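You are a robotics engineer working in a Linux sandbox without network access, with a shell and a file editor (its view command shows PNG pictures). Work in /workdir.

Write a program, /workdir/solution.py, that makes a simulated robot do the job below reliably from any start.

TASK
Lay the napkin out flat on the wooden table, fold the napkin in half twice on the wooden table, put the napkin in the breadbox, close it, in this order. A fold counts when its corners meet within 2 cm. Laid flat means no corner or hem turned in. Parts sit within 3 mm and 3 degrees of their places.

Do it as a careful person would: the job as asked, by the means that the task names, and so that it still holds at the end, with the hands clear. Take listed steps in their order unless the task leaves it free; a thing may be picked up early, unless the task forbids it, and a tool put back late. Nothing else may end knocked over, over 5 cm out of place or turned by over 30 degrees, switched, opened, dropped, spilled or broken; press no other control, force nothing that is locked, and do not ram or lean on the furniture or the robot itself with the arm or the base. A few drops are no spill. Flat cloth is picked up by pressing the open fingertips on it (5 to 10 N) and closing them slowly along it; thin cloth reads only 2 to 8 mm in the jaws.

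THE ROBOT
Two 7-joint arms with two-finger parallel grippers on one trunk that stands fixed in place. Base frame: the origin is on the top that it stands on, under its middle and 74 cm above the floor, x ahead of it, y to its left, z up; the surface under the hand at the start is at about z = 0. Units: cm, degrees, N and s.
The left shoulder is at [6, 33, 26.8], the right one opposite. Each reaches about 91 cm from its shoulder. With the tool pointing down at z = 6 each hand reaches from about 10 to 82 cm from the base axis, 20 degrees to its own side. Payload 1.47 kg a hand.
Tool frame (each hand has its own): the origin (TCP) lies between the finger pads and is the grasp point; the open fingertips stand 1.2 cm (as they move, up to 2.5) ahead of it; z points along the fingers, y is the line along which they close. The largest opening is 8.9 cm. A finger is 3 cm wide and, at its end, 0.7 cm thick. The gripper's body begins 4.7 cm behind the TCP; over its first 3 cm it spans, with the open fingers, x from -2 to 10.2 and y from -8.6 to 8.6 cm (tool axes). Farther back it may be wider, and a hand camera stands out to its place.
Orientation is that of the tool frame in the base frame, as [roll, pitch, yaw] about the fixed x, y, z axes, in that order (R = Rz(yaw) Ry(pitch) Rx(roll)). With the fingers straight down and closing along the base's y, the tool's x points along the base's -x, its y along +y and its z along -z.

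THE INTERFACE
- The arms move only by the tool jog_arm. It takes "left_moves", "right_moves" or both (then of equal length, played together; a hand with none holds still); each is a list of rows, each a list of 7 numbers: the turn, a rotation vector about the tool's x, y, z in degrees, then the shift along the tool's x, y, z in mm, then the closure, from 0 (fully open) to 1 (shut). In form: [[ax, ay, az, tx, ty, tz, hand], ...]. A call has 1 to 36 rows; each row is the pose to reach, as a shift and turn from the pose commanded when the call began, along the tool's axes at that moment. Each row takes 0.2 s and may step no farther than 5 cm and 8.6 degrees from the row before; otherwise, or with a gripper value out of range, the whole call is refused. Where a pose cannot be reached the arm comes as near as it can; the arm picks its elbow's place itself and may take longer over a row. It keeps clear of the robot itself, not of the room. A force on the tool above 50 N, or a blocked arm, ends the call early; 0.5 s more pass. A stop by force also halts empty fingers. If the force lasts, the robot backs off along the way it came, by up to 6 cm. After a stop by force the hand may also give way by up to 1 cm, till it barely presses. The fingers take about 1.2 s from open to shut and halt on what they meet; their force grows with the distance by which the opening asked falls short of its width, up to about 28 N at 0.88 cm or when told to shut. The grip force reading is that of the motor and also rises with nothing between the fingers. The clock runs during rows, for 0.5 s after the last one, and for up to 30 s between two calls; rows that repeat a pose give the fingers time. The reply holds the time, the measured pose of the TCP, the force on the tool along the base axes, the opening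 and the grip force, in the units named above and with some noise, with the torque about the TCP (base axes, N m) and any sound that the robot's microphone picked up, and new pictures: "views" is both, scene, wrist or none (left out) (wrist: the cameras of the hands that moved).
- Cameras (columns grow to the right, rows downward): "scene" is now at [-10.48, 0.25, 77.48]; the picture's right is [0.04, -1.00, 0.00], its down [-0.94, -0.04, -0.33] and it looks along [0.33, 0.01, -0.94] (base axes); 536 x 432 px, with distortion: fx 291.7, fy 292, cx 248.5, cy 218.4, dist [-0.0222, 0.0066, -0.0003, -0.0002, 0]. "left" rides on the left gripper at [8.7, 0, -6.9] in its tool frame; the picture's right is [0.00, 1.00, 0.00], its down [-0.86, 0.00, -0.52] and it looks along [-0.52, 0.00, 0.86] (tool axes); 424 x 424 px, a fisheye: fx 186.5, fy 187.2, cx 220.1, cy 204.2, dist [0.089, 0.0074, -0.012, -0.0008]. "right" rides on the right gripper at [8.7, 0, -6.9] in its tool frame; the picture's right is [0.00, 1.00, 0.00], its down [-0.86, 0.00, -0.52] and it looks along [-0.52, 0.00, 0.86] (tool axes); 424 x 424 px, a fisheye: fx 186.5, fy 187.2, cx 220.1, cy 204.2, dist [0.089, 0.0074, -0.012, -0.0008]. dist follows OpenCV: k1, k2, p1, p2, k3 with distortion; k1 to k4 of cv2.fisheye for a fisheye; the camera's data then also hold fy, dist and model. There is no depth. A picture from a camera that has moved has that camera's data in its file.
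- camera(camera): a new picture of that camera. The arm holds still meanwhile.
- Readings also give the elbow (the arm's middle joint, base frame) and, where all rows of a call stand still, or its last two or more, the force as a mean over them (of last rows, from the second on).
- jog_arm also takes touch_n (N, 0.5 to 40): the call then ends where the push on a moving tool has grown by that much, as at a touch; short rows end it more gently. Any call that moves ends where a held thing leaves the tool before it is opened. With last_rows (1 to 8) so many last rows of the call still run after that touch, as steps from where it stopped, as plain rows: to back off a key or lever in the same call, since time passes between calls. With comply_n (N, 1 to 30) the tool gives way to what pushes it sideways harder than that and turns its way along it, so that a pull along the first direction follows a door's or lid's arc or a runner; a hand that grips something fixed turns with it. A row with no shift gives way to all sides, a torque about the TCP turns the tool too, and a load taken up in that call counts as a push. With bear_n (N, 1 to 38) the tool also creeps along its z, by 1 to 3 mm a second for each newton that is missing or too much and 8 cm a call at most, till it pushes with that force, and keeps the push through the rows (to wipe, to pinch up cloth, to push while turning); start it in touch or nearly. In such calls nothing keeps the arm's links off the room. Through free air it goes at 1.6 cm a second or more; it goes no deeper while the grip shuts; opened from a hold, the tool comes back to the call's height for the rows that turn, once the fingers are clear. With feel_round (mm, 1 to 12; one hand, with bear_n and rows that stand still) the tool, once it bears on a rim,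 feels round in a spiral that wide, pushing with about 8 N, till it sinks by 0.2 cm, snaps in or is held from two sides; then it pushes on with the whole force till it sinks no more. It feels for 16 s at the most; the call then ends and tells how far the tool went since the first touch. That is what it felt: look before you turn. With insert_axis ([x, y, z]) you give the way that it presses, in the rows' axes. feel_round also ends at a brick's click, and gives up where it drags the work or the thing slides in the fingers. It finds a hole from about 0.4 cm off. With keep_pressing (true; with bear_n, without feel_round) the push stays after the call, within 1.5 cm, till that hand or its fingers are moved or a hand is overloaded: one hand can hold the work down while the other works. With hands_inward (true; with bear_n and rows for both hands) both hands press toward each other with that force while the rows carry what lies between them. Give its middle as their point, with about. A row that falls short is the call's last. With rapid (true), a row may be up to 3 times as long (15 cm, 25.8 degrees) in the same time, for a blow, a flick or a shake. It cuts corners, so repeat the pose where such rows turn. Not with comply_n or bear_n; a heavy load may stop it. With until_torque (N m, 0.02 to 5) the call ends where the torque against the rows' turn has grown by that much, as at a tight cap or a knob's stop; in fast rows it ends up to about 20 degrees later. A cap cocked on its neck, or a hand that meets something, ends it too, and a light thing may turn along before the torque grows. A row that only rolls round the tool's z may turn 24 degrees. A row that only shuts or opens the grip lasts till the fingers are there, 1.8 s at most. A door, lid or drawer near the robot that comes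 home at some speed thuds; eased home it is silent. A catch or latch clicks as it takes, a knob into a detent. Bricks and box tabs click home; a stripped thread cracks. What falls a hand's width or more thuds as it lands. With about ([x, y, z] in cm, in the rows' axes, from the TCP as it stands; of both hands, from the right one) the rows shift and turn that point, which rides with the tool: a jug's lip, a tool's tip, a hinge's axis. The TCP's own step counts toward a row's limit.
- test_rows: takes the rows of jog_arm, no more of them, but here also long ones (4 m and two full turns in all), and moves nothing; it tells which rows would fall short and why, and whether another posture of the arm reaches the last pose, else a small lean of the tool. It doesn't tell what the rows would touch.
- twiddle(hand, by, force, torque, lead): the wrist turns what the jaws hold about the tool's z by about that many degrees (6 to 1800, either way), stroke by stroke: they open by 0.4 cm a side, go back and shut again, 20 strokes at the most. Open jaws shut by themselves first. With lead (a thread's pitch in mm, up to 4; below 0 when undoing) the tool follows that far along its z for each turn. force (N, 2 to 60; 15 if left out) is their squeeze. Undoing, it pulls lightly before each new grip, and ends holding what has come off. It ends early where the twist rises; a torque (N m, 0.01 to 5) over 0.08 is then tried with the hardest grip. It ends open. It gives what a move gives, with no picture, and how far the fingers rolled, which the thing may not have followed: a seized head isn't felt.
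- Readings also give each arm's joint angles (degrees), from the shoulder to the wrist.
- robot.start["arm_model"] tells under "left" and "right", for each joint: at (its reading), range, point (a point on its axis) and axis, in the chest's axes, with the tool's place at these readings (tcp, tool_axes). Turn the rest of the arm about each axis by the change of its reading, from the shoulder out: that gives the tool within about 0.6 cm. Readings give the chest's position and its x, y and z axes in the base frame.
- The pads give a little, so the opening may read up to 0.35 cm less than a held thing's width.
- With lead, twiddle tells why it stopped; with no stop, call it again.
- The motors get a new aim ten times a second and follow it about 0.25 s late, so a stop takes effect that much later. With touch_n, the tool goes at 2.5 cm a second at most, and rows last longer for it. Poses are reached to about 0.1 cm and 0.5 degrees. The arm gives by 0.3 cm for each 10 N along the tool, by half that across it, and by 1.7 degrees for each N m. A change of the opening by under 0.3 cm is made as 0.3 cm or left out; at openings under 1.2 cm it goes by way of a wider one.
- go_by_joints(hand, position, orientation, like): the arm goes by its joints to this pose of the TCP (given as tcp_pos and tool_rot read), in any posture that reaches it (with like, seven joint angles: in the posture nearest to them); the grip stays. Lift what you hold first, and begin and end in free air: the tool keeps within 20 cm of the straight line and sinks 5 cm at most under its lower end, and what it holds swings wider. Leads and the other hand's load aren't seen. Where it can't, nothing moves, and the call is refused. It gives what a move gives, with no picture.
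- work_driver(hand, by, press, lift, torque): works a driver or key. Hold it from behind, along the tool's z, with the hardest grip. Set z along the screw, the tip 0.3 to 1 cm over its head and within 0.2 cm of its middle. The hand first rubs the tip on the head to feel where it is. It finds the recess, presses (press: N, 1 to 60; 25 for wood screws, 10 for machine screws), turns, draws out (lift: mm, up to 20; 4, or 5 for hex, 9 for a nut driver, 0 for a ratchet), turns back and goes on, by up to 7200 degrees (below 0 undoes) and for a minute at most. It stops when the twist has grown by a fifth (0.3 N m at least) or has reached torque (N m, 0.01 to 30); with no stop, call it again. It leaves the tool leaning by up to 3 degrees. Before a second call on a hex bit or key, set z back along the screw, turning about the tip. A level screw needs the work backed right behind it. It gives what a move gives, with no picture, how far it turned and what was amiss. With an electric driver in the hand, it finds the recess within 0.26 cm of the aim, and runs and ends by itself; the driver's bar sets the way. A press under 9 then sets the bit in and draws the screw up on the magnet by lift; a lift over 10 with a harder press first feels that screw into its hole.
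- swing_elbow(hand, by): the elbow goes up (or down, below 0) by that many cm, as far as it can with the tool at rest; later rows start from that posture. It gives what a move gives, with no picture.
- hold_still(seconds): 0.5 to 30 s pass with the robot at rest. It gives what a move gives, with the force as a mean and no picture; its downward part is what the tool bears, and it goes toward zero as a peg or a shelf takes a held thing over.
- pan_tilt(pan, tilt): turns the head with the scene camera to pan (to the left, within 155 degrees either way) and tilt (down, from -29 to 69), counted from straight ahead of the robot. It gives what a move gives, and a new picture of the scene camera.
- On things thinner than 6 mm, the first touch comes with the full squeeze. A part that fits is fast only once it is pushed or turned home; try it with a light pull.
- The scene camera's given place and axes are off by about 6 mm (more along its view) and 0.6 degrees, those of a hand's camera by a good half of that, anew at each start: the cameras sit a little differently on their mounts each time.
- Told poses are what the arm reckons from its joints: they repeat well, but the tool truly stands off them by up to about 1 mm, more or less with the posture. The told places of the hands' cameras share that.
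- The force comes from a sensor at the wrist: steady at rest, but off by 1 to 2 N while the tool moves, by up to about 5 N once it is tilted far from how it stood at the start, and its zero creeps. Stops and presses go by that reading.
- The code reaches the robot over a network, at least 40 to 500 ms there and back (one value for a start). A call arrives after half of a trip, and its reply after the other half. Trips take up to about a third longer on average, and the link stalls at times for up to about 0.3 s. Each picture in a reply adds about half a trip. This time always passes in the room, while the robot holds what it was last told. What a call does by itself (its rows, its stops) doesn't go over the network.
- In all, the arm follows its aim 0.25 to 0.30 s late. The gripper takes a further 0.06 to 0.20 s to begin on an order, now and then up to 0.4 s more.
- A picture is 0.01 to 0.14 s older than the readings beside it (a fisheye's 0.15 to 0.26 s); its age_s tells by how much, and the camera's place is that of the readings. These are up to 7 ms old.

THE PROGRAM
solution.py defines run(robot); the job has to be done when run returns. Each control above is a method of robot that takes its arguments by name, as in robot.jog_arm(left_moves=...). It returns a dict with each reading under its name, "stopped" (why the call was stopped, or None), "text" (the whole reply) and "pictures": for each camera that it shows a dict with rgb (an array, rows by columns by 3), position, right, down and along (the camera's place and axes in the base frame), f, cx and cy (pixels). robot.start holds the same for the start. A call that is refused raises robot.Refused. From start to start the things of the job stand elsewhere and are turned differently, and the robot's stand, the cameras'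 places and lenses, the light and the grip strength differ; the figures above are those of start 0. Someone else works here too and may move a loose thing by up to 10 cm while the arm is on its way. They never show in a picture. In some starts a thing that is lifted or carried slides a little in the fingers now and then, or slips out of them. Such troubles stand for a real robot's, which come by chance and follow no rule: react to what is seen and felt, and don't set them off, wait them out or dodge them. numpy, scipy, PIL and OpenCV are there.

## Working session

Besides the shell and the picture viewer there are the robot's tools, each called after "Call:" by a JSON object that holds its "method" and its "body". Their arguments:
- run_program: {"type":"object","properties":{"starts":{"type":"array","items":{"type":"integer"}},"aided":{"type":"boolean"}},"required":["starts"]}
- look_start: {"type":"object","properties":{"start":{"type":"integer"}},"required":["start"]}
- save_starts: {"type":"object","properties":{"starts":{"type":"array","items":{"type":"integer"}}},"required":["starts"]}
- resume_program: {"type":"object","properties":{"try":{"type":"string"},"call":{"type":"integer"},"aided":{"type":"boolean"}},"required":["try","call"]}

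Start 0 reads:
time_s: 0.0
left_tcp_pos: [34.3, 43.57, 34.04]
left_tool_rot: [180.0, 0.0, 179.9]
left_force: [0.0, 0.0, 0.0]
left_moment: [0.0, 0.0, 0.0]
left_grip_width: 8.88
left_grip_force: 0.1
left_joint angles: [-50.0, -37.4, 20.4, 128.9, 12.2, 86.8, 145.7]
left_elbow: [-1.49, 21.2, 53.1]
right_tcp_pos: [38.54, 7.0, 33.16]
right_tool_rot: [-180.0, 0.0, 179.9]
right_force: [0.0, 0.0, 0.0]
right_moment: [0.0, 0.0, 0.0]
right_grip_width: 8.88
right_grip_force: 0.1
right_joint angles: [47.5, 7.3, 3.7, 91.1, -0.5, 81.5, -128.7]
right_elbow: [11.79, -26.2, 55.2]
chest position: [0.01, 0.02, 26.81]
chest axes: [[1.0, -0.0002, 0.0], [0.0002, 1.0, 0.0], [0.0, 0.0, 1.0]]
head pan, tilt: [2.6, 70.7]
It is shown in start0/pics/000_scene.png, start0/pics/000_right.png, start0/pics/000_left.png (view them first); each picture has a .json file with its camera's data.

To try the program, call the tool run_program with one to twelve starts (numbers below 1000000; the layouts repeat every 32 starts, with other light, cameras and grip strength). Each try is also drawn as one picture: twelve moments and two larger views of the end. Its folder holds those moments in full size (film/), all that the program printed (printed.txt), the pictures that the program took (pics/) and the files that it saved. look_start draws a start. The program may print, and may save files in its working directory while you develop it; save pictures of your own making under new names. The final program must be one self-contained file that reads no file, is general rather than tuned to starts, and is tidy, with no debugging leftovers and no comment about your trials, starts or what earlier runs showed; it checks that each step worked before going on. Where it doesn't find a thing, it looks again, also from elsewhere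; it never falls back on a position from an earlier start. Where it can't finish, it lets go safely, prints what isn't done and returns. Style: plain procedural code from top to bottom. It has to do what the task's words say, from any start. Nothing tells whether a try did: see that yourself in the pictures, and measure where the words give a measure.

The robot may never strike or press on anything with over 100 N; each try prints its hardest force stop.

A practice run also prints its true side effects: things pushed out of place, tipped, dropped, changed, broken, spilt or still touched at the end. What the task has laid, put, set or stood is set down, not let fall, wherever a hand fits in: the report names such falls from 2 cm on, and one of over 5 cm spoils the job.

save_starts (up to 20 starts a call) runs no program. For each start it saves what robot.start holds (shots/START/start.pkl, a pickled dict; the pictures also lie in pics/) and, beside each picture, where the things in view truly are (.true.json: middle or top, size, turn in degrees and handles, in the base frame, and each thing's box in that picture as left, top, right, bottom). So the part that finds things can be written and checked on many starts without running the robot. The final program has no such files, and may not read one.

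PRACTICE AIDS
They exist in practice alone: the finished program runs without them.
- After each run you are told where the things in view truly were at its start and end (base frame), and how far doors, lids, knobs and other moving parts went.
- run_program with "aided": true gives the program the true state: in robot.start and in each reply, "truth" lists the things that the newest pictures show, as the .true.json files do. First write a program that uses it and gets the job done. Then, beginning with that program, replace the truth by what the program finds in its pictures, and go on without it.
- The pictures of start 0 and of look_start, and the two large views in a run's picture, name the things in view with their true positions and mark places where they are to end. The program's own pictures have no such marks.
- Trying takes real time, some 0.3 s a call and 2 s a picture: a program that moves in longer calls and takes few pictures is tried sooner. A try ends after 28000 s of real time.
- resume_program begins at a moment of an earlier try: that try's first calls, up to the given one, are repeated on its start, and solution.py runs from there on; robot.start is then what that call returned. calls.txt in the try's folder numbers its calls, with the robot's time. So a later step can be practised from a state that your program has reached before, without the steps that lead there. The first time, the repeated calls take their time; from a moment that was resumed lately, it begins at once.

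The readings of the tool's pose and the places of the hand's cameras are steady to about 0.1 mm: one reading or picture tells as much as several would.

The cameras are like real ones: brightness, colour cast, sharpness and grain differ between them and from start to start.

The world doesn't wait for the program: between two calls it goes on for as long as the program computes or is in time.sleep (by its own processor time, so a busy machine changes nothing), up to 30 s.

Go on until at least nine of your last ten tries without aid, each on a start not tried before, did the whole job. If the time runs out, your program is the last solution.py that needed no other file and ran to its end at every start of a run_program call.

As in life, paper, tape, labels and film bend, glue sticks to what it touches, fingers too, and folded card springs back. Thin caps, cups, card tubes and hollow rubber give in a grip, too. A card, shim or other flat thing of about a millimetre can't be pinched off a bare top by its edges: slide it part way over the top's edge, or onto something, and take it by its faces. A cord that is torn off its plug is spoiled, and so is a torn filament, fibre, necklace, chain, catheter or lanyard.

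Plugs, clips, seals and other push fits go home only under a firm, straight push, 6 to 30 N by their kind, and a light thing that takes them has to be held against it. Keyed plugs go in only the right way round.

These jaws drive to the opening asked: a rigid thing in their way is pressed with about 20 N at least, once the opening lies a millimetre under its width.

```bash
cd /workdir; ls -laR . | head -50; cat start0/pics/*.json; nproc; free -g; python3 -c "import cv2,scipy,numpy;print(cv2.__version__,scipy.__version__,numpy.__version__)"
```

```text
.:
total 16
drwxr-xr-x  4 agent agent 4096 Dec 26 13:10 .
drwxr-xr-x 22 root  root  4096 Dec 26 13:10 ..
drwxr-xr-x  2 agent agent 4096 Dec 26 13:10 pics
drwxr-xr-x  3 agent agent 4096 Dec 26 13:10 start0

./pics:
total 8
drwxr-xr-x 2 agent agent 4096 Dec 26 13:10 .
drwxr-xr-x 4 agent agent 4096 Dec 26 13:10 ..

./start0:
total 12
drwxr-xr-x 3 agent agent 4096 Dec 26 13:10 .
drwxr-xr-x 4 agent agent 4096 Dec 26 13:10 ..
drwxr-xr-x 2 agent agent 4096 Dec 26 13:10 pics

./start0/pics:
total 716
drwxr-xr-x 2 agent agent   4096 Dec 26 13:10 .
drwxr-xr-x 3 agent agent   4096 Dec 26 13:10 ..
-rw-r--r-- 1 agent agent    265 Jan  1  1970 000_left.json
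-rw-r--r-- 1 agent agent 224491 Jan  1  1970 000_left.png
-rw-r--r-- 1 agent agent    262 Jan  1  1970 000_right.json
-rw-r--r-- 1 agent agent 223851 Jan  1  1970 000_right.png
-rw-r--r-- 1 agent agent    273 Jan  1  1970 000_scene.json
-rw-r--r-- 1 agent agent 261918 Jan  1  1970 000_scene.png
{"position": [25.73, 43.65, 40.89], "right": [-0.0002, 1.0, 0.0004], "down": [0.8569, -0.0, 0.5156], "along": [0.5156, 0.0004, -0.8568], "f": 186.5, "cx": 220.1, "cy": 204.2, "fy": 187.2, "dist": [0.089, 0.0074, -0.012, -0.0008], "model": "fisheye", "age_s": 0.204}{"position": [29.83, 6.93, 40.0], "right": [0.0002, 1.0, 0.0003], "down": [0.8564, -0.0003, 0.5163], "along": [0.5163, 0.0, -0.8564], "f": 186.5, "cx": 220.1, "cy": 204.2, "fy": 187.2, "dist": [0.089, 0.0074, -0.012, -0.0008], "model": "fisheye", "age_s": 0.199}{"position": [-10.48, 0.25, 77.48], "right": [0.0447, -0.999, 0.0], "down": [-0.9429, -0.0422, -0.3305], "along": [0.3302, 0.0148, -0.9438], "f": 291.7, "cx": 248.5, "cy": 218.4, "fy": 292.0, "dist": [-0.0222, 0.0066, -0.0003, -0.0002, 0], "model": "radial", "age_s": 0.04}2
               total        used        free      shared  buff/cache   available
Mem:               3           0           3           0           0           3
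Swap:              0           0           0
4.12.0 1.16.1 2.3.5
```

View /workdir/start0/pics/000_scene.png

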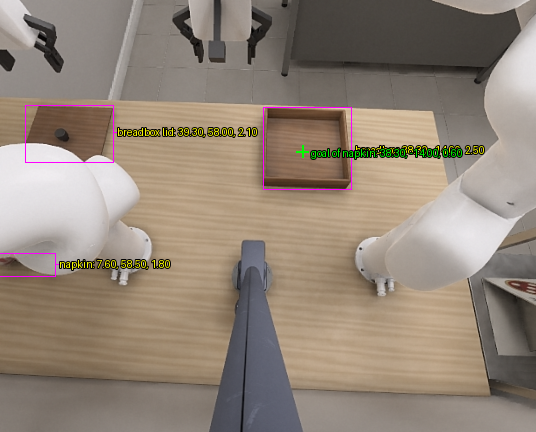

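View /workdir/start0/pics/000_right.png

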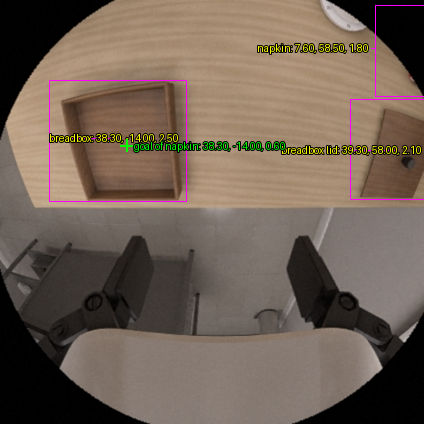

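View /workdir/start0/pics/000_left.png

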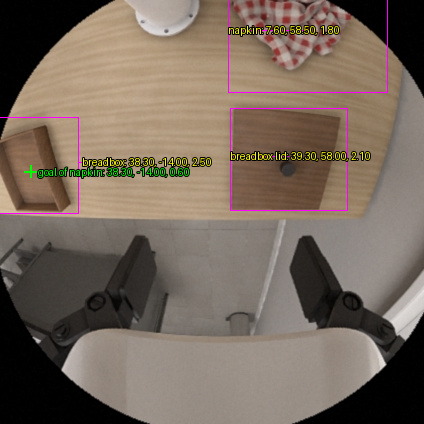

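Call:
{"method": "save_starts", "body": {"starts": [0,1,2,3,4,5,6,7,8,9,10,11,12,13,14,15]}}

```text
shots/0: start.pkl, pics/000_scene.true.json, pics/000_right.true.json, pics/000_left.true.json
shots/1: start.pkl, pics/000_scene.true.json, pics/000_right.true.json, pics/000_left.true.json
shots/2: start.pkl, pics/000_scene.true.json, pics/000_right.true.json, pics/000_left.true.json
shots/3: start.pkl, pics/000_scene.true.json, pics/000_right.true.json, pics/000_left.true.json
shots/4: start.pkl, pics/000_scene.true.json, pics/000_right.true.json, pics/000_left.true.json
shots/5: start.pkl, pics/000_scene.true.json, pics/000_right.true.json, pics/000_left.true.json
shots/6: start.pkl, pics/000_scene.true.json, pics/000_right.true.json, pics/000_left.true.json
shots/7: start.pkl, pics/000_scene.true.json, pics/000_right.true.json, pics/000_left.true.json
shots/8: start.pkl, pics/000_scene.true.json, pics/000_right.true.json, pics/000_left.true.json
shots/9: start.pkl, pics/000_scene.true.json, pics/000_right.true.json, pics/000_left.true.json
shots/10: start.pkl, pics/000_scene.true.json, pics/000_right.true.json, pics/000_left.true.json
shots/11: start.pkl, pics/000_scene.true.json, pics/000_right.true.json, pics/000_left.true.json
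shots/12: start.pkl, pics/000_scene.true.json, pics/000_right.true.json, pics/000_left.true.json
shots/13: start.pkl, pics/000_scene.true.json, pics/000_right.true.json, pics/000_left.true.json
shots/14: start.pkl, pics/000_scene.true.json, pics/000_right.true.json, pics/000_left.true.json
shots/15: start.pkl, pics/000_scene.true.json, pics/000_right.true.json, pics/000_left.true.json
```

Call:
{"method": "look_start", "body": {"start": 1}}

```text
time_s: 0.0
left_tcp_pos: [38.57, 46.56, 34.42]
left_tool_rot: [180.0, 0.0, 180.0]
left_force: [0.0, 0.0, 0.0]
left_moment: [0.0, 0.0, 0.0]
left_grip_width: 8.87
left_grip_force: 0.0
left_joint angles: [-61.9, -29.1, 29.6, 121.0, 14.0, 84.9, 143.3]
left_elbow: [3.5, 22.72, 54.6]
right_tcp_pos: [46.13, 3.76, 26.62]
right_tool_rot: [-180.0, 0.0, -180.0]
right_force: [0.0, 0.0, 0.0]
right_moment: [0.0, 0.0, 0.0]
right_grip_width: 8.87
right_grip_force: 0.2
right_joint angles: [36.1, 13.3, 7.2, 94.1, -1.8, 72.7, -136.3]
right_elbow: [15.11, -25.51, 54.1]
chest position: [0.0, 0.01, 26.81]
chest axes: [[1.0, -0.0002, 0.0], [0.0002, 1.0, 0.0], [0.0, 0.0, 1.0]]
head pan, tilt: [3.3, 64.6]
pictures: runs/002_start1/pics/000_scene.png, runs/002_start1/pics/000_right.png, runs/002_start1/pics/000_left.png
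```

Call:
{"method": "save_starts", "body": {"starts": [16,17,18,19,20,21,22,23,24,25,26,27,28,29,30,31]}}

```text
shots/16: start.pkl, pics/000_scene.true.json, pics/000_right.true.json, pics/000_left.true.json
shots/17: start.pkl, pics/000_scene.true.json, pics/000_right.true.json, pics/000_left.true.json
shots/18: start.pkl, pics/000_scene.true.json, pics/000_right.true.json, pics/000_left.true.json
shots/19: start.pkl, pics/000_scene.true.json, pics/000_right.true.json, pics/000_left.true.json
shots/20: start.pkl, pics/000_scene.true.json, pics/000_right.true.json, pics/000_left.true.json
shots/21: start.pkl, pics/000_scene.true.json, pics/000_right.true.json, pics/000_left.true.json
shots/22: start.pkl, pics/000_scene.true.json, pics/000_right.true.json, pics/000_left.true.json
shots/23: start.pkl, pics/000_scene.true.json, pics/000_right.true.json, pics/000_left.true.json
shots/24: start.pkl, pics/000_scene.true.json, pics/000_right.true.json, pics/000_left.true.json
shots/25: start.pkl, pics/000_scene.true.json, pics/000_right.true.json, pics/000_left.true.json
shots/26: start.pkl, pics/000_scene.true.json, pics/000_right.true.json, pics/000_left.true.json
shots/27: start.pkl, pics/000_scene.true.json, pics/000_right.true.json, pics/000_left.true.json
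shots/28: start.pkl, pics/000_scene.true.json, pics/000_right.true.json, pics/000_left.true.json
shots/29: start.pkl, pics/000_scene.true.json, pics/000_right.true.json, pics/000_left.true.json
shots/30: start.pkl, pics/000_scene.true.json, pics/000_right.true.json, pics/000_left.true.json
shots/31: start.pkl, pics/000_scene.true.json, pics/000_right.true.json, pics/000_left.true.json
```

```bash
cd /workdir; cat shots/0/pics/*.true.json; python3 -c "
import pickle
s=pickle.load(open('shots/0/start.pkl','rb'))
for k,v in s.items():
    if k=='pictures':
        for c,p in v.items(): print(c,{a:(b if a!='rgb' else b.shape) for a,b in p.items()})
    else: print(k,':',v)
"
```

```text
{"time_s": 0.0, "things": [{"name": "napkin", "centre": [7.6, 58.5, 1.8], "corners": [[19.0, 56.4, 1.1], [5.9, 69.1, 0.1], [-1.5, 51.3, 0.1], [7.4, 45.1, 0.1]], "top_z": 5.7, "own_corners": [[5.6, 62.8, 0.1], [13.8, 66.0, 1.2], [14.9, 55.0, 0.4], [-1.5, 51.3, 0.1]], "lies_open": 0.27, "box": [228, -29, 387, 92]}, {"name": "wooden table", "top": [15.3, 16.0, 0.0], "size": [142.0, 78.0], "yaw": -90.0}, {"name": "breadbox inside", "top": [38.3, -14.0, 0.6], "size": [22.4, 22.4], "yaw": 90.0}, {"name": "breadbox lid", "centre": [39.3, 58.0, 2.1], "size": [24.0, 24.0, 4.2], "yaw": 90.0, "tilt": 0, "foot_top_z": [0.0, 4.2], "box": [230, 108, 347, 210]}, {"name": "breadbox", "centre": [38.3, -14.0, 2.5], "size": [24.0, 24.0, 5.0], "yaw": 90.0, "tilt": 0, "foot_top_z": [0.0, 5.0], "box": [-12, 117, 78, 213]}]}{"time_s": 0.0, "things": [{"name": "napkin", "centre": [7.6, 58.5, 1.8], "corners": [[19.0, 56.4, 1.1], [5.9, 69.1, 0.1], [-1.5, 51.3, 0.1], [7.4, 45.1, 0.1]], "top_z": 5.7, "own_corners": [[5.6, 62.8, 0.1], [13.8, 66.0, 1.2], [14.9, 55.0, 0.4], [-1.5, 51.3, 0.1]], "lies_open": 0.27, "box": [375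, 5, 436, 96]}, {"name": "wooden table", "top": [15.3, 16.0, 0.0], "size": [142.0, 78.0], "yaw": -90.0}, {"name": "breadbox inside", "top": [38.3, -14.0, 0.6], "size": [22.4, 22.4], "yaw": 90.0}, {"name": "breadbox lid", "centre": [39.3, 58.0, 2.1], "size": [24.0, 24.0, 4.2], "yaw": 90.0, "tilt": 0, "foot_top_z": [0.0, 4.2], "box": [350, 99, 445, 199]}, {"name": "breadbox", "centre": [38.3, -14.0, 2.5], "size": [24.0, 24.0, 5.0], "yaw": 90.0, "tilt": 0, "foot_top_z": [0.0, 5.0], "box": [49, 80, 186, 201]}]}{"time_s": 0.0, "things": [{"name": "napkin", "centre": [7.6, 58.5, 1.8], "corners": [[19.0, 56.4, 1.1], [5.9, 69.1, 0.1], [-1.5, 51.3, 0.1], [7.4, 45.1, 0.1]], "top_z": 5.7, "own_corners": [[5.6, 62.8, 0.1], [13.8, 66.0, 1.2], [14.9, 55.0, 0.4], [-1.5, 51.3, 0.1]], "lies_open": 0.27, "box": [-7, 253, 55, 276]}, {"name": "wooden table", "top": [15.3, 16.0, 0.0], "size": [142.0, 78.0], "yaw": -90.0}, {"name": "breadbox inside", "top": [38.3, -14.0, 0.6], "size": [22.4, 22.4], "yaw": 90.0}, {"name": "breadbox lid", "centre": [39.3, 58.0, 2.1], "size": [24.0, 24.0, 4.2], "yaw": 90.0, "tilt": 0, "foot_top_z": [0.0, 4.2], "box": [25, 105, 113, 162]}, {"name": "breadbox", "centre": [38.3, -14.0, 2.5], "size": [24.0, 24.0, 5.0], "yaw": 90.0, "tilt": 0, "foot_top_z": [0.0, 5.0], "box": [263, 107, 351, 189]}]}stopped : None
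text : time_s: 0.0
left_tcp_pos: [34.3, 43.57, 34.04]
left_tool_rot: [180.0, 0.0, 179.9]
left_force: [0.0, 0.0, 0.0]
left_moment: [0.0, 0.0, 0.0]
left_grip_width: 8.88
left_grip_force: 0.1
left_joint angles: [-50.0, -37.4, 20.4, 128.9, 12.2, 86.8, 145.7]
left_elbow: [-1.49, 21.2, 53.1]
right_tcp_pos: [38.54, 7.0, 33.16]
right_tool_rot: [-180.0, 0.0, 179.9]
right_force: [0.0, 0.0, 0.0]
right_moment: [0.0, 0.0, 0.0]
right_grip_width: 8.88
right_grip_force: 0.1
right_joint angles: [47.5, 7.3, 3.7, 91.1, -0.5, 81.5, -128.7]
right_elbow: [11.79, -26.2, 55.2]
chest position: [0.01, 0.02, 26.81]
chest axes: [[1.0, -0.0002, 0.0], [0.0002, 1.0, 0.0], [0.0, 0.0, 1.0]]
head pan, tilt: [2.6, 70.7]
time_s : 0.0
left_tcp_pos : [34.3, 43.57, 34.04]
left_tool_rot : [180.0, 0.0, 179.9]
left_force : [0.0, 0.0, 0.0]
left_moment : [0.0, 0.0, 0.0]
left_grip_width : 8.88
left_grip_force : 0.1
left_joint angles : [-50.0, -37.4, 20.4, 128.9, 12.2, 86.8, 145.7]
left_elbow : [-1.49, 21.2, 53.1]
right_tcp_pos : [38.54, 7.0, 33.16]
right_tool_rot : [-180.0, 0.0, 179.9]
right_force : [0.0, 0.0, 0.0]
right_moment : [0.0, 0.0, 0.0]
right_grip_width : 8.88
right_grip_force : 0.1
right_joint angles : [47.5, 7.3, 3.7, 91.1, -0.5, 81.5, -128.7]
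right_elbow : [11.79, -26.2, 55.2]
chest position : [0.01, 0.02, 26.81]
chest axes : [[1.0, -0.0002, 0.0], [0.0002, 1.0, 0.0], [0.0, 0.0, 1.0]]
head pan, tilt : [2.6, 70.7]
scene {'position': array([-10.48,   0.25,  77.48]), 'right': array([ 0.0447, -0.999 ,  0.    ]), 'down': array([-0.9429, -0.0422, -0.3305]), 'along': array([ 0.3302,  0.0148, -0.9438]), 'f': 291.7, 'cx': 248.5, 'cy': 218.4, 'fy': 292.0, 'dist': array([-0.0222,  0.0066, -0.0003, -0.0002,  0.    ]), 'model': 'radial', 'age_s': 0.04, 'rgb': (432, 536, 3)}
right {'position': array([29.83,  6.93, 40.  ]), 'right': array([2.e-04, 1.e+00, 3.e-04]), 'down': array([ 8.564e-01, -3.000e-04,  5.163e-01]), 'along': array([ 0.5163,  0.    , -0.8564]), 'f': 186.5, 'cx': 220.1, 'cy': 204.2, 'fy': 187.2, 'dist': array([ 0.089 ,  0.0074, -0.012 , -0.0008]), 'model': 'fisheye', 'age_s': 0.199, 'rgb': (424, 424, 3)}
left {'position': array([25.73, 43.65, 40.89]), 'right': array([-2.e-04,  1.e+00,  4.e-04]), 'down': array([ 0.8569, -0.    ,  0.5156]), 'along': array([ 5.156e-01,  4.000e-04, -8.568e-01]), 'f': 186.5, 'cx': 220.1, 'cy': 204.2, 'fy': 187.2, 'dist': array([ 0.089 ,  0.0074, -0.012 , -0.0008]), 'model': 'fisheye', 'age_s': 0.204, 'rgb': (424, 424, 3)}
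arm_model : {'left': {'at': [-50.02, -37.44, 20.42, 128.93, 12.22, 86.8, 145.72], 'range': [[-175.0, 175.0], [-116.0, 118.0], [-175.0, 175.0], [-3.0, 181.0], [-175.0, 175.0], [-95.0, 178.0], [-175.0, 175.0]], 'point': [[6.0, 33.0, 0.0], [6.0, 33.0, 0.0], [-5.45, 19.35, 23.27], [-1.53, 21.17, 26.26], [28.01, 39.29, 31.91], [28.01, 39.29, 31.91], [34.29, 43.57, 22.22]], 'axis': [[0.0, 0.0, -1.0], [-0.7662, 0.6425, 0.0], [0.3906, 0.4658, -0.794], [-0.5401, 0.8144, 0.2121], [-0.8254, -0.5619, 0.0556], [-0.5627, 0.8267, 0.0008], [0.0002, -0.0008, 1.0]], 'slides': [False, False, False, False, False, False, False], 'tcp': [34.29, 43.58, 7.24], 'tool_axes': [[-1.0, 0.0007, 0.0002], [0.0007, 1.0, 0.0008], [-0.0002, 0.0008, -1.0]]}, 'right': {'at': [47.47, 7.33, 3.71, 91.12, -0.47, 81.54, -128.75], 'range': [[-175.0, 175.0], [-116.0, 118.0], [-175.0, 175.0], [-3.0, 181.0], [-175.0, 175.0], [-95.0, 178.0], [-175.0, 175.0]], 'point': [[6.0, -33.0, 0.0], [6.0, -33.0, 0.0], [8.53, -30.24, 29.06], [11.79, -26.19, 28.4], [33.78, 1.07, 31.04], [33.78, 1.07, 31.04], [38.54, 6.99, 21.34]], 'axis': [[0.0, 0.0, 1.0], [-0.7369, 0.676, 0.0], [0.0863, 0.094, 0.9918], [-0.7787, 0.6274, 0.0082], [0.6197, 0.771, -0.1467], [-0.7795, 0.6265, 0.0001], [0.0002, 0.0004, -1.0]], 'slides': [False, False, False, False, False, False, False], 'tcp': [38.54, 7.0, 6.36], 'tool_axes': [[-1.0, 0.0007, -0.0002], [0.0007, 1.0, 0.0004], [0.0002, 0.0004, -1.0]]}}
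```

```bash
cd /workdir; python3 -c "
import json,pickle
for i in range(32):
    d={}
    for c in ['scene','left','right']:
        for t in json.load(open(f'shots/{i}/pics/000_{c}.true.json'))['things']: d[t['name']]=t
    s=pickle.load(open(f'shots/{i}/start.pkl','rb'))
    print(i, 'L',s['left_tcp_pos'],'R',s['right_tcp_pos'],s['head pan, tilt'])
    for k,t in d.items(): print('   ',{a:b for a,b in t.items() if a not in('box','corners','foot_top_z','tilt')})
"
python3 -c "
import cv2,numpy as np
for k in range(4):
    ims=[]
    for i in range(k*8,k*8+8):
        a=cv2.imread(f'/workdir/shots/{i}/pics/000_scene.png'); a=cv2.resize(a,(int(a.shape[1]*424/a.shape[0]),424))
        b=cv2.imread(f'/workdir/shots/{i}/pics/000_left.png')
        im=np.hstack([a,b]); im=cv2.resize(im,(950,424)); cv2.putText(im,str(i),(5,30),0,1,(0,255,0),2); ims.append(im)
    cv2.imwrite(f'/workdir/pics/m{k}.png',np.vstack([np.hstack(ims[j:j+2]) for j in range(0,8,2)]))
"
```

```text
0 L [34.3, 43.57, 34.04] R [38.54, 7.0, 33.16] [2.6, 70.7]
    {'name': 'napkin', 'centre': [7.6, 58.5, 1.8], 'top_z': 5.7, 'own_corners': [[5.6, 62.8, 0.1], [13.8, 66.0, 1.2], [14.9, 55.0, 0.4], [-1.5, 51.3, 0.1]], 'lies_open': 0.27}
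    {'name': 'wooden table', 'top': [15.3, 16.0, 0.0], 'size': [142.0, 78.0], 'yaw': -90.0}
    {'name': 'breadbox inside', 'top': [38.3, -14.0, 0.6], 'size': [22.4, 22.4], 'yaw': 90.0}
    {'name': 'breadbox lid', 'centre': [39.3, 58.0, 2.1], 'size': [24.0, 24.0, 4.2], 'yaw': 90.0}
    {'name': 'breadbox', 'centre': [38.3, -14.0, 2.5], 'size': [24.0, 24.0, 5.0], 'yaw': 90.0}
1 L [38.57, 46.56, 34.42] R [46.13, 3.76, 26.62] [3.3, 64.6]
    {'name': 'napkin', 'centre': [13.9, 54.2, 1.9], 'top_z': 6.7, 'own_corners': [[11.4, 57.4, 0.1], [19.8, 62.3, 1.0], [26.4, 51.9, 0.1], [7.9, 45.8, 0.1]], 'lies_open': 0.25}
    {'name': 'wooden table', 'top': [20.3, 16.0, 0.0], 'size': [142.0, 78.0], 'yaw': -90.0}
    {'name': 'breadbox inside', 'top': [43.3, -14.0, 0.6], 'size': [22.4, 22.4], 'yaw': 90.0}
    {'name': 'breadbox lid', 'centre': [46.6, 62.4, 2.1], 'size': [24.0, 24.0, 4.2], 'yaw': 98.0}
    {'name': 'breadbox', 'centre': [43.3, -14.0, 2.5], 'size': [24.0, 24.0, 5.0], 'yaw': 90.0}
2 L [43.1, 48.22, 31.95] R [45.61, 7.88, 27.37] [2.1, 70.0]
    {'name': 'napkin', 'centre': [9.6, 59.9, 1.8], 'top_z': 5.5, 'own_corners': [[7.3, 63.0, 0.1], [13.0, 69.6, 0.6], [18.0, 53.9, 0.1], [1.7, 50.0, 0.1]], 'lies_open': 0.24}
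    {'name': 'wooden table', 'top': [15.3, 16.0, 0.0], 'size': [142.0, 78.0], 'yaw': -90.0}
    {'name': 'breadbox inside', 'top': [38.3, -14.0, 0.6], 'size': [22.4, 22.4], 'yaw': 90.0}
    {'name': 'breadbox lid', 'centre': [39.3, 58.0, 2.1], 'size': [24.0, 24.0, 4.2], 'yaw': 90.0}
    {'name': 'breadbox', 'centre': [38.3, -14.0, 2.5], 'size': [24.0, 24.0, 5.0], 'yaw': 90.0}
3 L [6.8, 73.04, 30.84] R [46.19, 2.79, 28.14] [10.4, 67.2]
    {'name': 'napkin', 'centre': [9.7, 67.7, 1.9], 'top_z': 6.9, 'own_corners': [[7.1, 70.8, 0.1], [20.3, 73.8, 0.7], [14.6, 58.2, 0.1], [3.7, 59.4, 0.1]], 'lies_open': 0.24}
    {'name': 'wooden table', 'top': [15.3, 21.0, 0.0], 'size': [142.0, 78.0], 'yaw': -90.0}
    {'name': 'breadbox inside', 'top': [38.3, -9.0, 0.6], 'size': [22.4, 22.4], 'yaw': 90.0}
    {'name': 'breadbox lid', 'centre': [39.3, 63.0, 2.1], 'size': [24.0, 24.0, 4.2], 'yaw': 90.0}
    {'name': 'breadbox', 'centre': [38.3, -9.0, 2.5], 'size': [24.0, 24.0, 5.0], 'yaw': 90.0}
4 L [34.44, 37.09, 35.58] R [45.81, 6.14, 25.4] [0.3, 68.7]
    {'name': 'napkin', 'centre': [8.4, 54.2, 1.7], 'top_z': 5.8, 'own_corners': [[5.7, 57.1, 0.1], [11.8, 63.3, 0.7], [17.2, 51.3, 2.3], [5.7, 42.7, 0.1]], 'lies_open': 0.21}
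    {'name': 'wooden table', 'top': [15.3, 16.0, 0.0], 'size': [142.0, 78.0], 'yaw': -90.0}
    {'name': 'breadbox inside', 'top': [38.3, -14.0, 0.6], 'size': [22.4, 22.4], 'yaw': 90.0}
    {'name': 'breadbox lid', 'centre': [41.4, 55.1, 2.1], 'size': [24.0, 24.0, 4.2], 'yaw': -177.0}
    {'name': 'breadbox', 'centre': [38.3, -14.0, 2.5], 'size': [24.0, 24.0, 5.0], 'yaw': 90.0}
5 L [41.41, 49.65, 31.45] R [38.75, 5.75, 33.52] [-3.8, 69.9]
    {'name': 'napkin', 'centre': [9.7, 52.8, 1.9], 'top_z': 6.3, 'own_corners': [[7.3, 55.7, 0.1], [13.7, 60.5, 0.5], [23.7, 47.2, 0.1], [2.5, 43.6, 0.1]], 'lies_open': 0.29}
    {'name': 'wooden table', 'top': [15.3, 11.0, 0.0], 'size': [142.0, 78.0], 'yaw': -90.0}
    {'name': 'breadbox inside', 'top': [38.3, -19.0, 0.6], 'size': [22.4, 22.4], 'yaw': 90.0}
    {'name': 'breadbox lid', 'centre': [41.5, 59.4, 2.1], 'size': [24.0, 24.0, 4.2], 'yaw': 0.0}
    {'name': 'breadbox', 'centre': [38.3, -19.0, 2.5], 'size': [24.0, 24.0, 5.0], 'yaw': 90.0}
6 L [36.97, 52.33, 33.08] R [46.14, 2.59, 31.73] [7.6, 70.6]
    {'name': 'napkin', 'centre': [8.6, 66.9, 2.0], 'top_z': 6.8, 'own_corners': [[6.1, 69.9, 0.1], [12.9, 76.5, 0.1], [15.3, 65.9, 2.9], [-1.3, 56.1, 0.1]], 'lies_open': 0.23}
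    {'name': 'wooden table', 'top': [15.3, 21.0, 0.0], 'size': [142.0, 78.0], 'yaw': -90.0}
    {'name': 'breadbox inside', 'top': [38.3, -9.0, 0.6], 'size': [22.4, 22.4], 'yaw': 90.0}
    {'name': 'breadbox lid', 'centre': [41.1, 60.1, 2.1], 'size': [24.0, 24.0, 4.2], 'yaw': 87.0}
    {'name': 'breadbox', 'centre': [38.3, -9.0, 2.5], 'size': [24.0, 24.0, 5.0], 'yaw': 90.0}
7 L [36.23, 52.88, 33.92] R [50.01, 0.9, 29.08] [3.9, 66.7]
    {'name': 'napkin', 'centre': [13.2, 55.5, 2.0], 'top_z': 6.5, 'own_corners': [[10.0, 58.5, 0.1], [17.7, 64.1, 0.6], [24.0, 53.2, 0.1], [2.6, 47.1, 0.1]], 'lies_open': 0.27}
    {'name': 'wooden table', 'top': [20.3, 16.0, 0.0], 'size': [142.0, 78.0], 'yaw': -90.0}
    {'name': 'breadbox inside', 'top': [43.3, -14.0, 0.6], 'size': [22.4, 22.4], 'yaw': 90.0}
    {'name': 'breadbox lid', 'centre': [45.2, 66.3, 2.1], 'size': [24.0, 24.0, 4.2], 'yaw': -89.0}
    {'name': 'breadbox', 'centre': [43.3, -14.0, 2.5], 'size': [24.0, 24.0, 5.0], 'yaw': 90.0}
8 L [18.63, 71.03, 29.56] R [46.31, 1.14, 26.91] [5.9, 68.5]
    {'name': 'napkin', 'centre': [15.6, 60.9, 1.7], 'top_z': 6.6, 'own_corners': [[13.1, 63.4, 0.1], [19.9, 69.5, 0.8], [25.3, 55.9, 0.1], [6.4, 52.1, 0.1]], 'lies_open': 0.29}
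    {'name': 'wooden table', 'top': [20.3, 21.0, 0.0], 'size': [142.0, 78.0], 'yaw': -90.0}
    {'name': 'breadbox inside', 'top': [43.3, -9.0, 0.6], 'size': [22.4, 22.4], 'yaw': 90.0}
    {'name': 'breadbox lid', 'centre': [44.3, 63.0, 2.1], 'size': [24.0, 24.0, 4.2], 'yaw': 90.0}
    {'name': 'breadbox', 'centre': [43.3, -9.0, 2.5], 'size': [24.0, 24.0, 5.0], 'yaw': 90.0}
9 L [40.33, 48.65, 29.54] R [45.47, 8.57, 26.86] [-2.7, 68.6]
    {'name': 'napkin', 'centre': [13.8, 55.3, 1.7], 'top_z': 5.6, 'own_corners': [[9.7, 58.4, 0.1], [17.1, 64.4, 0.9], [26.8, 53.3, 0.1], [7.8, 44.9, 0.1]], 'lies_open': 0.3}
    {'name': 'wooden table', 'top': [20.3, 11.0, 0.0], 'size': [142.0, 78.0], 'yaw': -90.0}
    {'name': 'breadbox inside', 'top': [43.3, -19.0, 0.6], 'size': [22.4, 22.4], 'yaw': 90.0}
    {'name': 'breadbox lid', 'centre': [44.3, 53.0, 2.1], 'size': [24.0, 24.0, 4.2], 'yaw': 90.0}
    {'name': 'breadbox', 'centre': [43.3, -19.0, 2.5], 'size': [24.0, 24.0, 5.0], 'yaw': 90.0}
10 L [41.48, 48.85, 27.52] R [45.61, 7.8, 24.89] [3.9, 66.4]
    {'name': 'napkin', 'centre': [12.0, 54.1, 2.2], 'top_z': 7.0, 'own_corners': [[9.4, 57.6, 0.1], [17.7, 61.2, 1.2], [20.1, 49.3, 0.1], [3.1, 47.3, 0.1]], 'lies_open': 0.23}
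    {'name': 'wooden table', 'top': [20.3, 16.0, 0.0], 'size': [142.0, 78.0], 'yaw': -90.0}
    {'name': 'breadbox inside', 'top': [43.3, -14.0, 0.6], 'size': [22.4, 22.4], 'yaw': 90.0}
    {'name': 'breadbox lid', 'centre': [44.3, 58.0, 2.1], 'size': [24.0, 24.0, 4.2], 'yaw': 90.0}
    {'name': 'breadbox', 'centre': [43.3, -14.0, 2.5], 'size': [24.0, 24.0, 5.0], 'yaw': 90.0}
11 L [35.14, 53.58, 35.62] R [46.17, 2.63, 26.81] [2.3, 67.8]
    {'name': 'napkin', 'centre': [12.3, 57.2, 1.7], 'top_z': 6.4, 'own_corners': [[11.0, 61.1, 0.1], [19.5, 64.0, 0.2], [18.7, 52.9, 0.1], [-1.3, 54.4, 0.1]], 'lies_open': 0.33}
    {'name': 'wooden table', 'top': [20.3, 16.0, 0.0], 'size': [142.0, 78.0], 'yaw': -90.0}
    {'name': 'breadbox inside', 'top': [43.3, -14.0, 0.6], 'size': [22.4, 22.4], 'yaw': 90.0}
    {'name': 'breadbox lid', 'centre': [44.3, 58.0, 2.1], 'size': [24.0, 24.0, 4.2], 'yaw': 90.0}
    {'name': 'breadbox', 'centre': [43.3, -14.0, 2.5], 'size': [24.0, 24.0, 5.0], 'yaw': 90.0}
12 L [33.85, 44.85, 35.57] R [46.17, 3.32, 31.38] [6.1, 68.0]
    {'name': 'napkin', 'centre': [14.1, 61.1, 2.0], 'top_z': 6.2, 'own_corners': [[10.5, 64.6, 0.1], [19.4, 68.9, 0.4], [20.7, 56.6, 0.1], [2.4, 54.4, 0.2]], 'lies_open': 0.25}
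    {'name': 'wooden table', 'top': [20.3, 21.0, 0.0], 'size': [142.0, 78.0], 'yaw': -90.0}
    {'name': 'breadbox inside', 'top': [43.3, -9.0, 0.6], 'size': [22.4, 22.4], 'yaw': 90.0}
    {'name': 'breadbox lid', 'centre': [44.3, 63.0, 2.1], 'size': [24.0, 24.0, 4.2], 'yaw': 90.0}
    {'name': 'breadbox', 'centre': [43.3, -9.0, 2.5], 'size': [24.0, 24.0, 5.0], 'yaw': 90.0}
13 L [39.69, 50.29, 31.75] R [46.25, 1.82, 30.76] [3.5, 65.9]
    {'name': 'napkin', 'centre': [14.5, 60.0, 2.0], 'top_z': 6.0, 'own_corners': [[11.3, 63.0, 0.1], [18.8, 68.9, 0.1], [21.8, 60.1, 0.1], [8.9, 51.7, 0.1]], 'lies_open': 0.22}
    {'name': 'wooden table', 'top': [20.3, 16.0, 0.0], 'size': [142.0, 78.0], 'yaw': -90.0}
    {'name': 'breadbox inside', 'top': [43.3, -14.0, 0.6], 'size': [22.4, 22.4], 'yaw': 90.0}
    {'name': 'breadbox lid', 'centre': [44.3, 58.0, 2.1], 'size': [24.0, 24.0, 4.2], 'yaw': 90.0}
    {'name': 'breadbox', 'centre': [43.3, -14.0, 2.5], 'size': [24.0, 24.0, 5.0], 'yaw': 90.0}
14 L [35.2, 53.55, 34.6] R [46.23, 1.84, 31.53] [-3.6, 70.0]
    {'name': 'napkin', 'centre': [10.2, 51.8, 2.0], 'top_z': 6.6, 'own_corners': [[5.7, 55.5, 0.1], [15.2, 59.0, 0.6], [15.6, 43.3, 0.1], [2.4, 44.3, 0.1]], 'lies_open': 0.21}
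    {'name': 'wooden table', 'top': [15.3, 11.0, 0.0], 'size': [142.0, 78.0], 'yaw': -90.0}
    {'name': 'breadbox inside', 'top': [38.3, -19.0, 0.6], 'size': [22.4, 22.4], 'yaw': 90.0}
    {'name': 'breadbox lid', 'centre': [39.3, 53.0, 2.1], 'size': [24.0, 24.0, 4.2], 'yaw': 90.0}
    {'name': 'breadbox', 'centre': [38.3, -19.0, 2.5], 'size': [24.0, 24.0, 5.0], 'yaw': 90.0}
15 L [36.34, 51.06, 34.39] R [46.22, 2.1, 33.91] [1.5, 67.0]
    {'name': 'napkin', 'centre': [10.2, 57.0, 1.8], 'top_z': 5.8, 'own_corners': [[6.9, 60.3, 0.1], [15.3, 65.3, 1.0], [20.1, 52.5, 0.1], [3.6, 47.0, 0.1]], 'lies_open': 0.24}
    {'name': 'wooden table', 'top': [15.3, 16.0, 0.0], 'size': [142.0, 78.0], 'yaw': -90.0}
    {'name': 'breadbox inside', 'top': [38.3, -14.0, 0.6], 'size': [22.4, 22.4], 'yaw': 90.0}
    {'name': 'breadbox lid', 'centre': [39.3, 58.0, 2.1], 'size': [24.0, 24.0, 4.2], 'yaw': 90.0}
    {'name': 'breadbox', 'centre': [38.3, -14.0, 2.5], 'size': [24.0, 24.0, 5.0], 'yaw': 90.0}
16 L [36.33, 47.36, 35.66] R [45.73, 7.21, 25.04] [6.3, 70.2]
    {'name': 'napkin', 'centre': [7.5, 61.0, 2.0], 'top_z': 6.4, 'own_corners': [[4.6, 64.9, 0.1], [14.2, 67.1, 0.9], [21.3, 54.9, 0.1], [-0.9, 55.6, 0.1]], 'lies_open': 0.26}
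    {'name': 'wooden table', 'top': [15.3, 21.0, 0.0], 'size': [142.0, 78.0], 'yaw': -90.0}
    {'name': 'breadbox inside', 'top': [38.3, -9.0, 0.6], 'size': [22.4, 22.4], 'yaw': 90.0}
    {'name': 'breadbox lid', 'centre': [39.3, 63.0, 2.1], 'size': [24.0, 24.0, 4.2], 'yaw': 90.0}
    {'name': 'breadbox', 'centre': [38.3, -9.0, 2.5], 'size': [24.0, 24.0, 5.0], 'yaw': 90.0}
17 L [34.72, 49.62, 33.14] R [38.49, 7.18, 31.11] [8.0, 67.5]
    {'name': 'napkin', 'centre': [15.2, 62.5, 1.7], 'top_z': 5.5, 'own_corners': [[12.2, 64.9, 0.6], [14.7, 71.1, 1.9], [27.1, 61.2, 0.1], [9.8, 50.0, 0.1]], 'lies_open': 0.33}
    {'name': 'wooden table', 'top': [20.3, 21.0, 0.0], 'size': [142.0, 78.0], 'yaw': -90.0}
    {'name': 'breadbox inside', 'top': [43.3, -9.0, 0.6], 'size': [22.4, 22.4], 'yaw': 90.0}
    {'name': 'breadbox lid', 'centre': [44.3, 63.0, 2.1], 'size': [24.0, 24.0, 4.2], 'yaw': 90.0}
    {'name': 'breadbox', 'centre': [43.3, -9.0, 2.5], 'size': [24.0, 24.0, 5.0], 'yaw': 90.0}
18 L [38.44, 51.26, 32.98] R [38.99, 3.79, 27.69] [7.7, 69.2]
    {'name': 'napkin', 'centre': [18.7, 63.4, 1.8], 'top_z': 6.6, 'own_corners': [[16.2, 66.3, 0.1], [23.5, 71.9, 0.6], [27.0, 60.1, 0.1], [12.8, 53.8, 0.1]], 'lies_open': 0.2}
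    {'name': 'wooden table', 'top': [20.3, 21.0, 0.0], 'size': [142.0, 78.0], 'yaw': -90.0}
    {'name': 'breadbox inside', 'top': [43.3, -9.0, 0.6], 'size': [22.4, 22.4], 'yaw': 90.0}
    {'name': 'breadbox lid', 'centre': [45.9, 60.3, 2.1], 'size': [24.0, 24.0, 4.2], 'yaw': 90.0}
    {'name': 'breadbox', 'centre': [43.3, -9.0, 2.5], 'size': [24.0, 24.0, 5.0], 'yaw': 90.0}
19 L [33.59, 45.69, 35.56] R [38.8, 5.23, 35.07] [-4.6, 67.1]
    {'name': 'napkin', 'centre': [11.5, 51.6, 1.8], 'top_z': 6.0, 'own_corners': [[8.5, 54.9, 0.1], [15.2, 60.0, 1.6], [22.0, 45.9, 0.1], [2.5, 44.2, 0.1]], 'lies_open': 0.26}
    {'name': 'wooden table', 'top': [20.3, 11.0, 0.0], 'size': [142.0, 78.0], 'yaw': -90.0}
    {'name': 'breadbox inside', 'top': [43.3, -19.0, 0.6], 'size': [22.4, 22.4], 'yaw': 90.0}
    {'name': 'breadbox lid', 'centre': [44.3, 53.0, 2.1], 'size': [24.0, 24.0, 4.2], 'yaw': 90.0}
    {'name': 'breadbox', 'centre': [43.3, -19.0, 2.5], 'size': [24.0, 24.0, 5.0], 'yaw': 90.0}
20 L [44.02, 46.94, 32.69] R [38.59, 6.81, 30.66] [6.0, 65.9]
    {'name': 'napkin', 'centre': [17.1, 55.9, 1.8], 'top_z': 6.0, 'own_corners': [[14.5, 58.5, 0.1], [21.1, 64.3, 1.2], [27.3, 50.2, 0.1], [9.7, 46.4, 0.1]], 'lies_open': 0.23}
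    {'name': 'wooden table', 'top': [20.3, 21.0, 0.0], 'size': [142.0, 78.0], 'yaw': -90.0}
    {'name': 'breadbox inside', 'top': [43.3, -9.0, 0.6], 'size': [22.4, 22.4], 'yaw': 90.0}
    {'name': 'breadbox lid', 'centre': [44.3, 63.0, 2.1], 'size': [24.0, 24.0, 4.2], 'yaw': 90.0}
    {'name': 'breadbox', 'centre': [43.3, -9.0, 2.5], 'size': [24.0, 24.0, 5.0], 'yaw': 90.0}
21 L [41.38, 48.86, 30.6] R [45.59, 7.83, 29.06] [-3.5, 63.7]
    {'name': 'napkin', 'centre': [7.3, 54.8, 2.0], 'top_z': 7.2, 'own_corners': [[5.6, 57.8, 0.1], [13.1, 62.3, 0.9], [15.1, 47.9, 0.1], [-5.1, 48.2, 0.1]], 'lies_open': 0.31}
    {'name': 'wooden table', 'top': [15.3, 11.0, 0.0], 'size': [142.0, 78.0], 'yaw': -90.0}
    {'name': 'breadbox inside', 'top': [38.3, -19.0, 0.6], 'size': [22.4, 22.4], 'yaw': 90.0}
    {'name': 'breadbox lid', 'centre': [39.3, 53.0, 2.1], 'size': [24.0, 24.0, 4.2], 'yaw': 90.0}
    {'name': 'breadbox', 'centre': [38.3, -19.0, 2.5], 'size': [24.0, 24.0, 5.0], 'yaw': 90.0}
22 L [31.23, 47.06, 27.41] R [45.99, 4.87, 24.9] [7.5, 68.9]
    {'name': 'napkin', 'centre': [18.7, 63.4, 1.8], 'top_z': 6.6, 'own_corners': [[16.2, 66.3, 0.1], [23.5, 71.9, 0.6], [27.0, 60.1, 0.1], [12.8, 53.8, 0.1]], 'lies_open': 0.2}
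    {'name': 'wooden table', 'top': [20.3, 21.0, 0.0], 'size': [142.0, 78.0], 'yaw': -90.0}
    {'name': 'breadbox inside', 'top': [43.3, -9.0, 0.6], 'size': [22.4, 22.4], 'yaw': 90.0}
    {'name': 'breadbox lid', 'centre': [46.3, 63.5, 2.1], 'size': [24.0, 24.0, 4.2], 'yaw': 2.0}
    {'name': 'breadbox', 'centre': [43.3, -9.0, 2.5], 'size': [24.0, 24.0, 5.0], 'yaw': 90.0}
23 L [45.22, 48.22, 30.51] R [46.24, 2.99, 27.16] [1.3, 63.8]
    {'name': 'napkin', 'centre': [16.4, 58.6, 1.6], 'top_z': 5.6, 'own_corners': [[13.2, 63.1, 0.1], [22.8, 67.5, 1.0], [25.1, 52.0, 0.1], [9.5, 47.7, 0.3]], 'lies_open': 0.27}
    {'name': 'wooden table', 'top': [20.3, 16.0, 0.0], 'size': [142.0, 78.0], 'yaw': -90.0}
    {'name': 'breadbox inside', 'top': [43.3, -14.0, 0.6], 'size': [22.4, 22.4], 'yaw': 90.0}
    {'name': 'breadbox lid', 'centre': [44.3, 58.0, 2.1], 'size': [24.0, 24.0, 4.2], 'yaw': 90.0}
    {'name': 'breadbox', 'centre': [43.3, -14.0, 2.5], 'size': [24.0, 24.0, 5.0], 'yaw': 90.0}
24 L [38.19, 51.46, 29.01] R [46.28, 1.63, 26.5] [3.0, 67.5]
    {'name': 'napkin', 'centre': [15.5, 63.2, 1.9], 'top_z': 5.8, 'own_corners': [[12.5, 66.2, 0.1], [19.7, 70.9, 1.8], [24.3, 60.9, 0.1], [6.8, 54.2, 0.1]], 'lies_open': 0.23}
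    {'name': 'wooden table', 'top': [20.3, 16.0, 0.0], 'size': [142.0, 78.0], 'yaw': -90.0}
    {'name': 'breadbox inside', 'top': [43.3, -14.0, 0.6], 'size': [22.4, 22.4], 'yaw': 90.0}
    {'name': 'breadbox lid', 'centre': [44.3, 58.0, 2.1], 'size': [24.0, 24.0, 4.2], 'yaw': 90.0}
    {'name': 'breadbox', 'centre': [43.3, -14.0, 2.5], 'size': [24.0, 24.0, 5.0], 'yaw': 90.0}
25 L [38.5, 40.21, 33.19] R [46.18, 2.6, 28.04] [-3.4, 67.3]
    {'name': 'napkin', 'centre': [13.1, 50.2, 2.2], 'top_z': 7.7, 'own_corners': [[7.1, 54.4, 0.1], [17.5, 59.3, 0.1], [19.2, 45.6, 0.1], [6.6, 42.9, 0.1]], 'lies_open': 0.2}
    {'name': 'wooden table', 'top': [20.3, 11.0, 0.0], 'size': [142.0, 78.0], 'yaw': -90.0}
    {'name': 'breadbox inside', 'top': [43.3, -19.0, 0.6], 'size': [22.4, 22.4], 'yaw': 90.0}
    {'name': 'breadbox lid', 'centre': [44.3, 53.0, 2.1], 'size': [24.0, 24.0, 4.2], 'yaw': 90.0}
    {'name': 'breadbox', 'centre': [43.3, -19.0, 2.5], 'size': [24.0, 24.0, 5.0], 'yaw': 90.0}
26 L [39.29, 53.39, 25.42] R [38.53, 6.89, 33.05] [1.1, 69.1]
    {'name': 'napkin', 'centre': [15.3, 56.0, 1.8], 'top_z': 5.5, 'own_corners': [[12.3, 57.8, 0.1], [19.0, 64.7, 0.1], [27.1, 55.9, 0.1], [8.6, 45.4, 0.1]], 'lies_open': 0.25}
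    {'name': 'wooden table', 'top': [20.3, 16.0, 0.0], 'size': [142.0, 78.0], 'yaw': -90.0}
    {'name': 'breadbox inside', 'top': [43.3, -14.0, 0.6], 'size': [22.4, 22.4], 'yaw': 90.0}
    {'name': 'breadbox lid', 'centre': [44.3, 58.0, 2.1], 'size': [24.0, 24.0, 4.2], 'yaw': 90.0}
    {'name': 'breadbox', 'centre': [43.3, -14.0, 2.5], 'size': [24.0, 24.0, 5.0], 'yaw': 90.0}
27 L [18.63, 71.04, 25.21] R [38.46, 7.26, 33.51] [1.8, 68.0]
    {'name': 'napkin', 'centre': [13.3, 54.7, 1.8], 'top_z': 5.9, 'own_corners': [[9.8, 57.6, 0.1], [15.4, 63.9, 0.6], [25.5, 49.5, 0.1], [7.9, 42.0, 0.1]], 'lies_open': 0.28}
    {'name': 'wooden table', 'top': [20.3, 16.0, 0.0], 'size': [142.0, 78.0], 'yaw': -90.0}
    {'name': 'breadbox inside', 'top': [43.3, -14.0, 0.6], 'size': [22.4, 22.4], 'yaw': 90.0}
    {'name': 'breadbox lid', 'centre': [44.3, 58.0, 2.1], 'size': [24.0, 24.0, 4.2], 'yaw': 90.0}
    {'name': 'breadbox', 'centre': [43.3, -14.0, 2.5], 'size': [24.0, 24.0, 5.0], 'yaw': 90.0}
28 L [18.65, 71.02, 25.17] R [38.66, 6.39, 32.77] [0.1, 68.6]
    {'name': 'napkin', 'centre': [18.7, 58.4, 1.8], 'top_z': 6.6, 'own_corners': [[16.2, 61.3, 0.1], [23.4, 66.9, 0.6], [27.0, 55.1, 0.1], [12.8, 48.8, 0.1]], 'lies_open': 0.2}
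    {'name': 'wooden table', 'top': [20.3, 16.0, 0.0], 'size': [142.0, 78.0], 'yaw': -90.0}
    {'name': 'breadbox inside', 'top': [43.3, -14.0, 0.6], 'size': [22.4, 22.4], 'yaw': 90.0}
    {'name': 'breadbox lid', 'centre': [46.2, 50.1, 2.1], 'size': [24.0, 24.0, 4.2], 'yaw': 178.0}
    {'name': 'breadbox', 'centre': [43.3, -14.0, 2.5], 'size': [24.0, 24.0, 5.0], 'yaw': 90.0}
29 L [37.59, 51.87, 32.33] R [49.37, 4.71, 26.75] [-3.2, 70.2]
    {'name': 'napkin', 'centre': [9.3, 53.4, 2.0], 'top_z': 6.4, 'own_corners': [[7.5, 56.3, 0.1], [13.5, 61.5, 1.0], [18.1, 50.1, 0.1], [2.9, 43.3, 0.1]], 'lies_open': 0.22}
    {'name': 'wooden table', 'top': [15.3, 11.0, 0.0], 'size': [142.0, 78.0], 'yaw': -90.0}
    {'name': 'breadbox inside', 'top': [38.3, -19.0, 0.6], 'size': [22.4, 22.4], 'yaw': 90.0}
    {'name': 'breadbox lid', 'centre': [40.3, 46.5, 2.1], 'size': [24.0, 24.0, 4.2], 'yaw': 90.0}
    {'name': 'breadbox', 'centre': [38.3, -19.0, 2.5], 'size': [24.0, 24.0, 5.0], 'yaw': 90.0}
30 L [35.58, 39.81, 33.91] R [46.26, 1.07, 29.25] [-5.1, 69.1]
    {'name': 'napkin', 'centre': [10.2, 54.1, 1.7], 'top_z': 6.4, 'own_corners': [[7.8, 57.1, 0.1], [12.6, 64.0, 1.7], [18.9, 48.3, 0.1], [2.9, 45.3, 0.1]], 'lies_open': 0.3}
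    {'name': 'wooden table', 'top': [15.3, 11.0, 0.0], 'size': [142.0, 78.0], 'yaw': -90.0}
    {'name': 'breadbox inside', 'top': [38.3, -19.0, 0.6], 'size': [22.4, 22.4], 'yaw': 90.0}
    {'name': 'breadbox lid', 'centre': [39.3, 53.0, 2.1], 'size': [24.0, 24.0, 4.2], 'yaw': 90.0}
    {'name': 'breadbox', 'centre': [38.3, -19.0, 2.5], 'size': [24.0, 24.0, 5.0], 'yaw': 90.0}
31 L [42.35, 46.38, 29.65] R [46.26, 1.61, 28.84] [0.0, 68.8]
    {'name': 'napkin', 'centre': [16.0, 60.4, 1.6], 'top_z': 5.3, 'own_corners': [[13.4, 63.7, 0.1], [18.0, 71.5, 0.1], [23.9, 57.2, 0.5], [10.0, 52.1, 0.1]], 'lies_open': 0.29}
    {'name': 'wooden table', 'top': [20.3, 16.0, 0.0], 'size': [142.0, 78.0], 'yaw': -90.0}
    {'name': 'breadbox inside', 'top': [43.3, -14.0, 0.6], 'size': [22.4, 22.4], 'yaw': 90.0}
    {'name': 'breadbox lid', 'centre': [44.3, 58.0, 2.1], 'size': [24.0, 24.0, 4.2], 'yaw': 90.0}
    {'name': 'breadbox', 'centre': [43.3, -14.0, 2.5], 'size': [24.0, 24.0, 5.0], 'yaw': 90.0}
```

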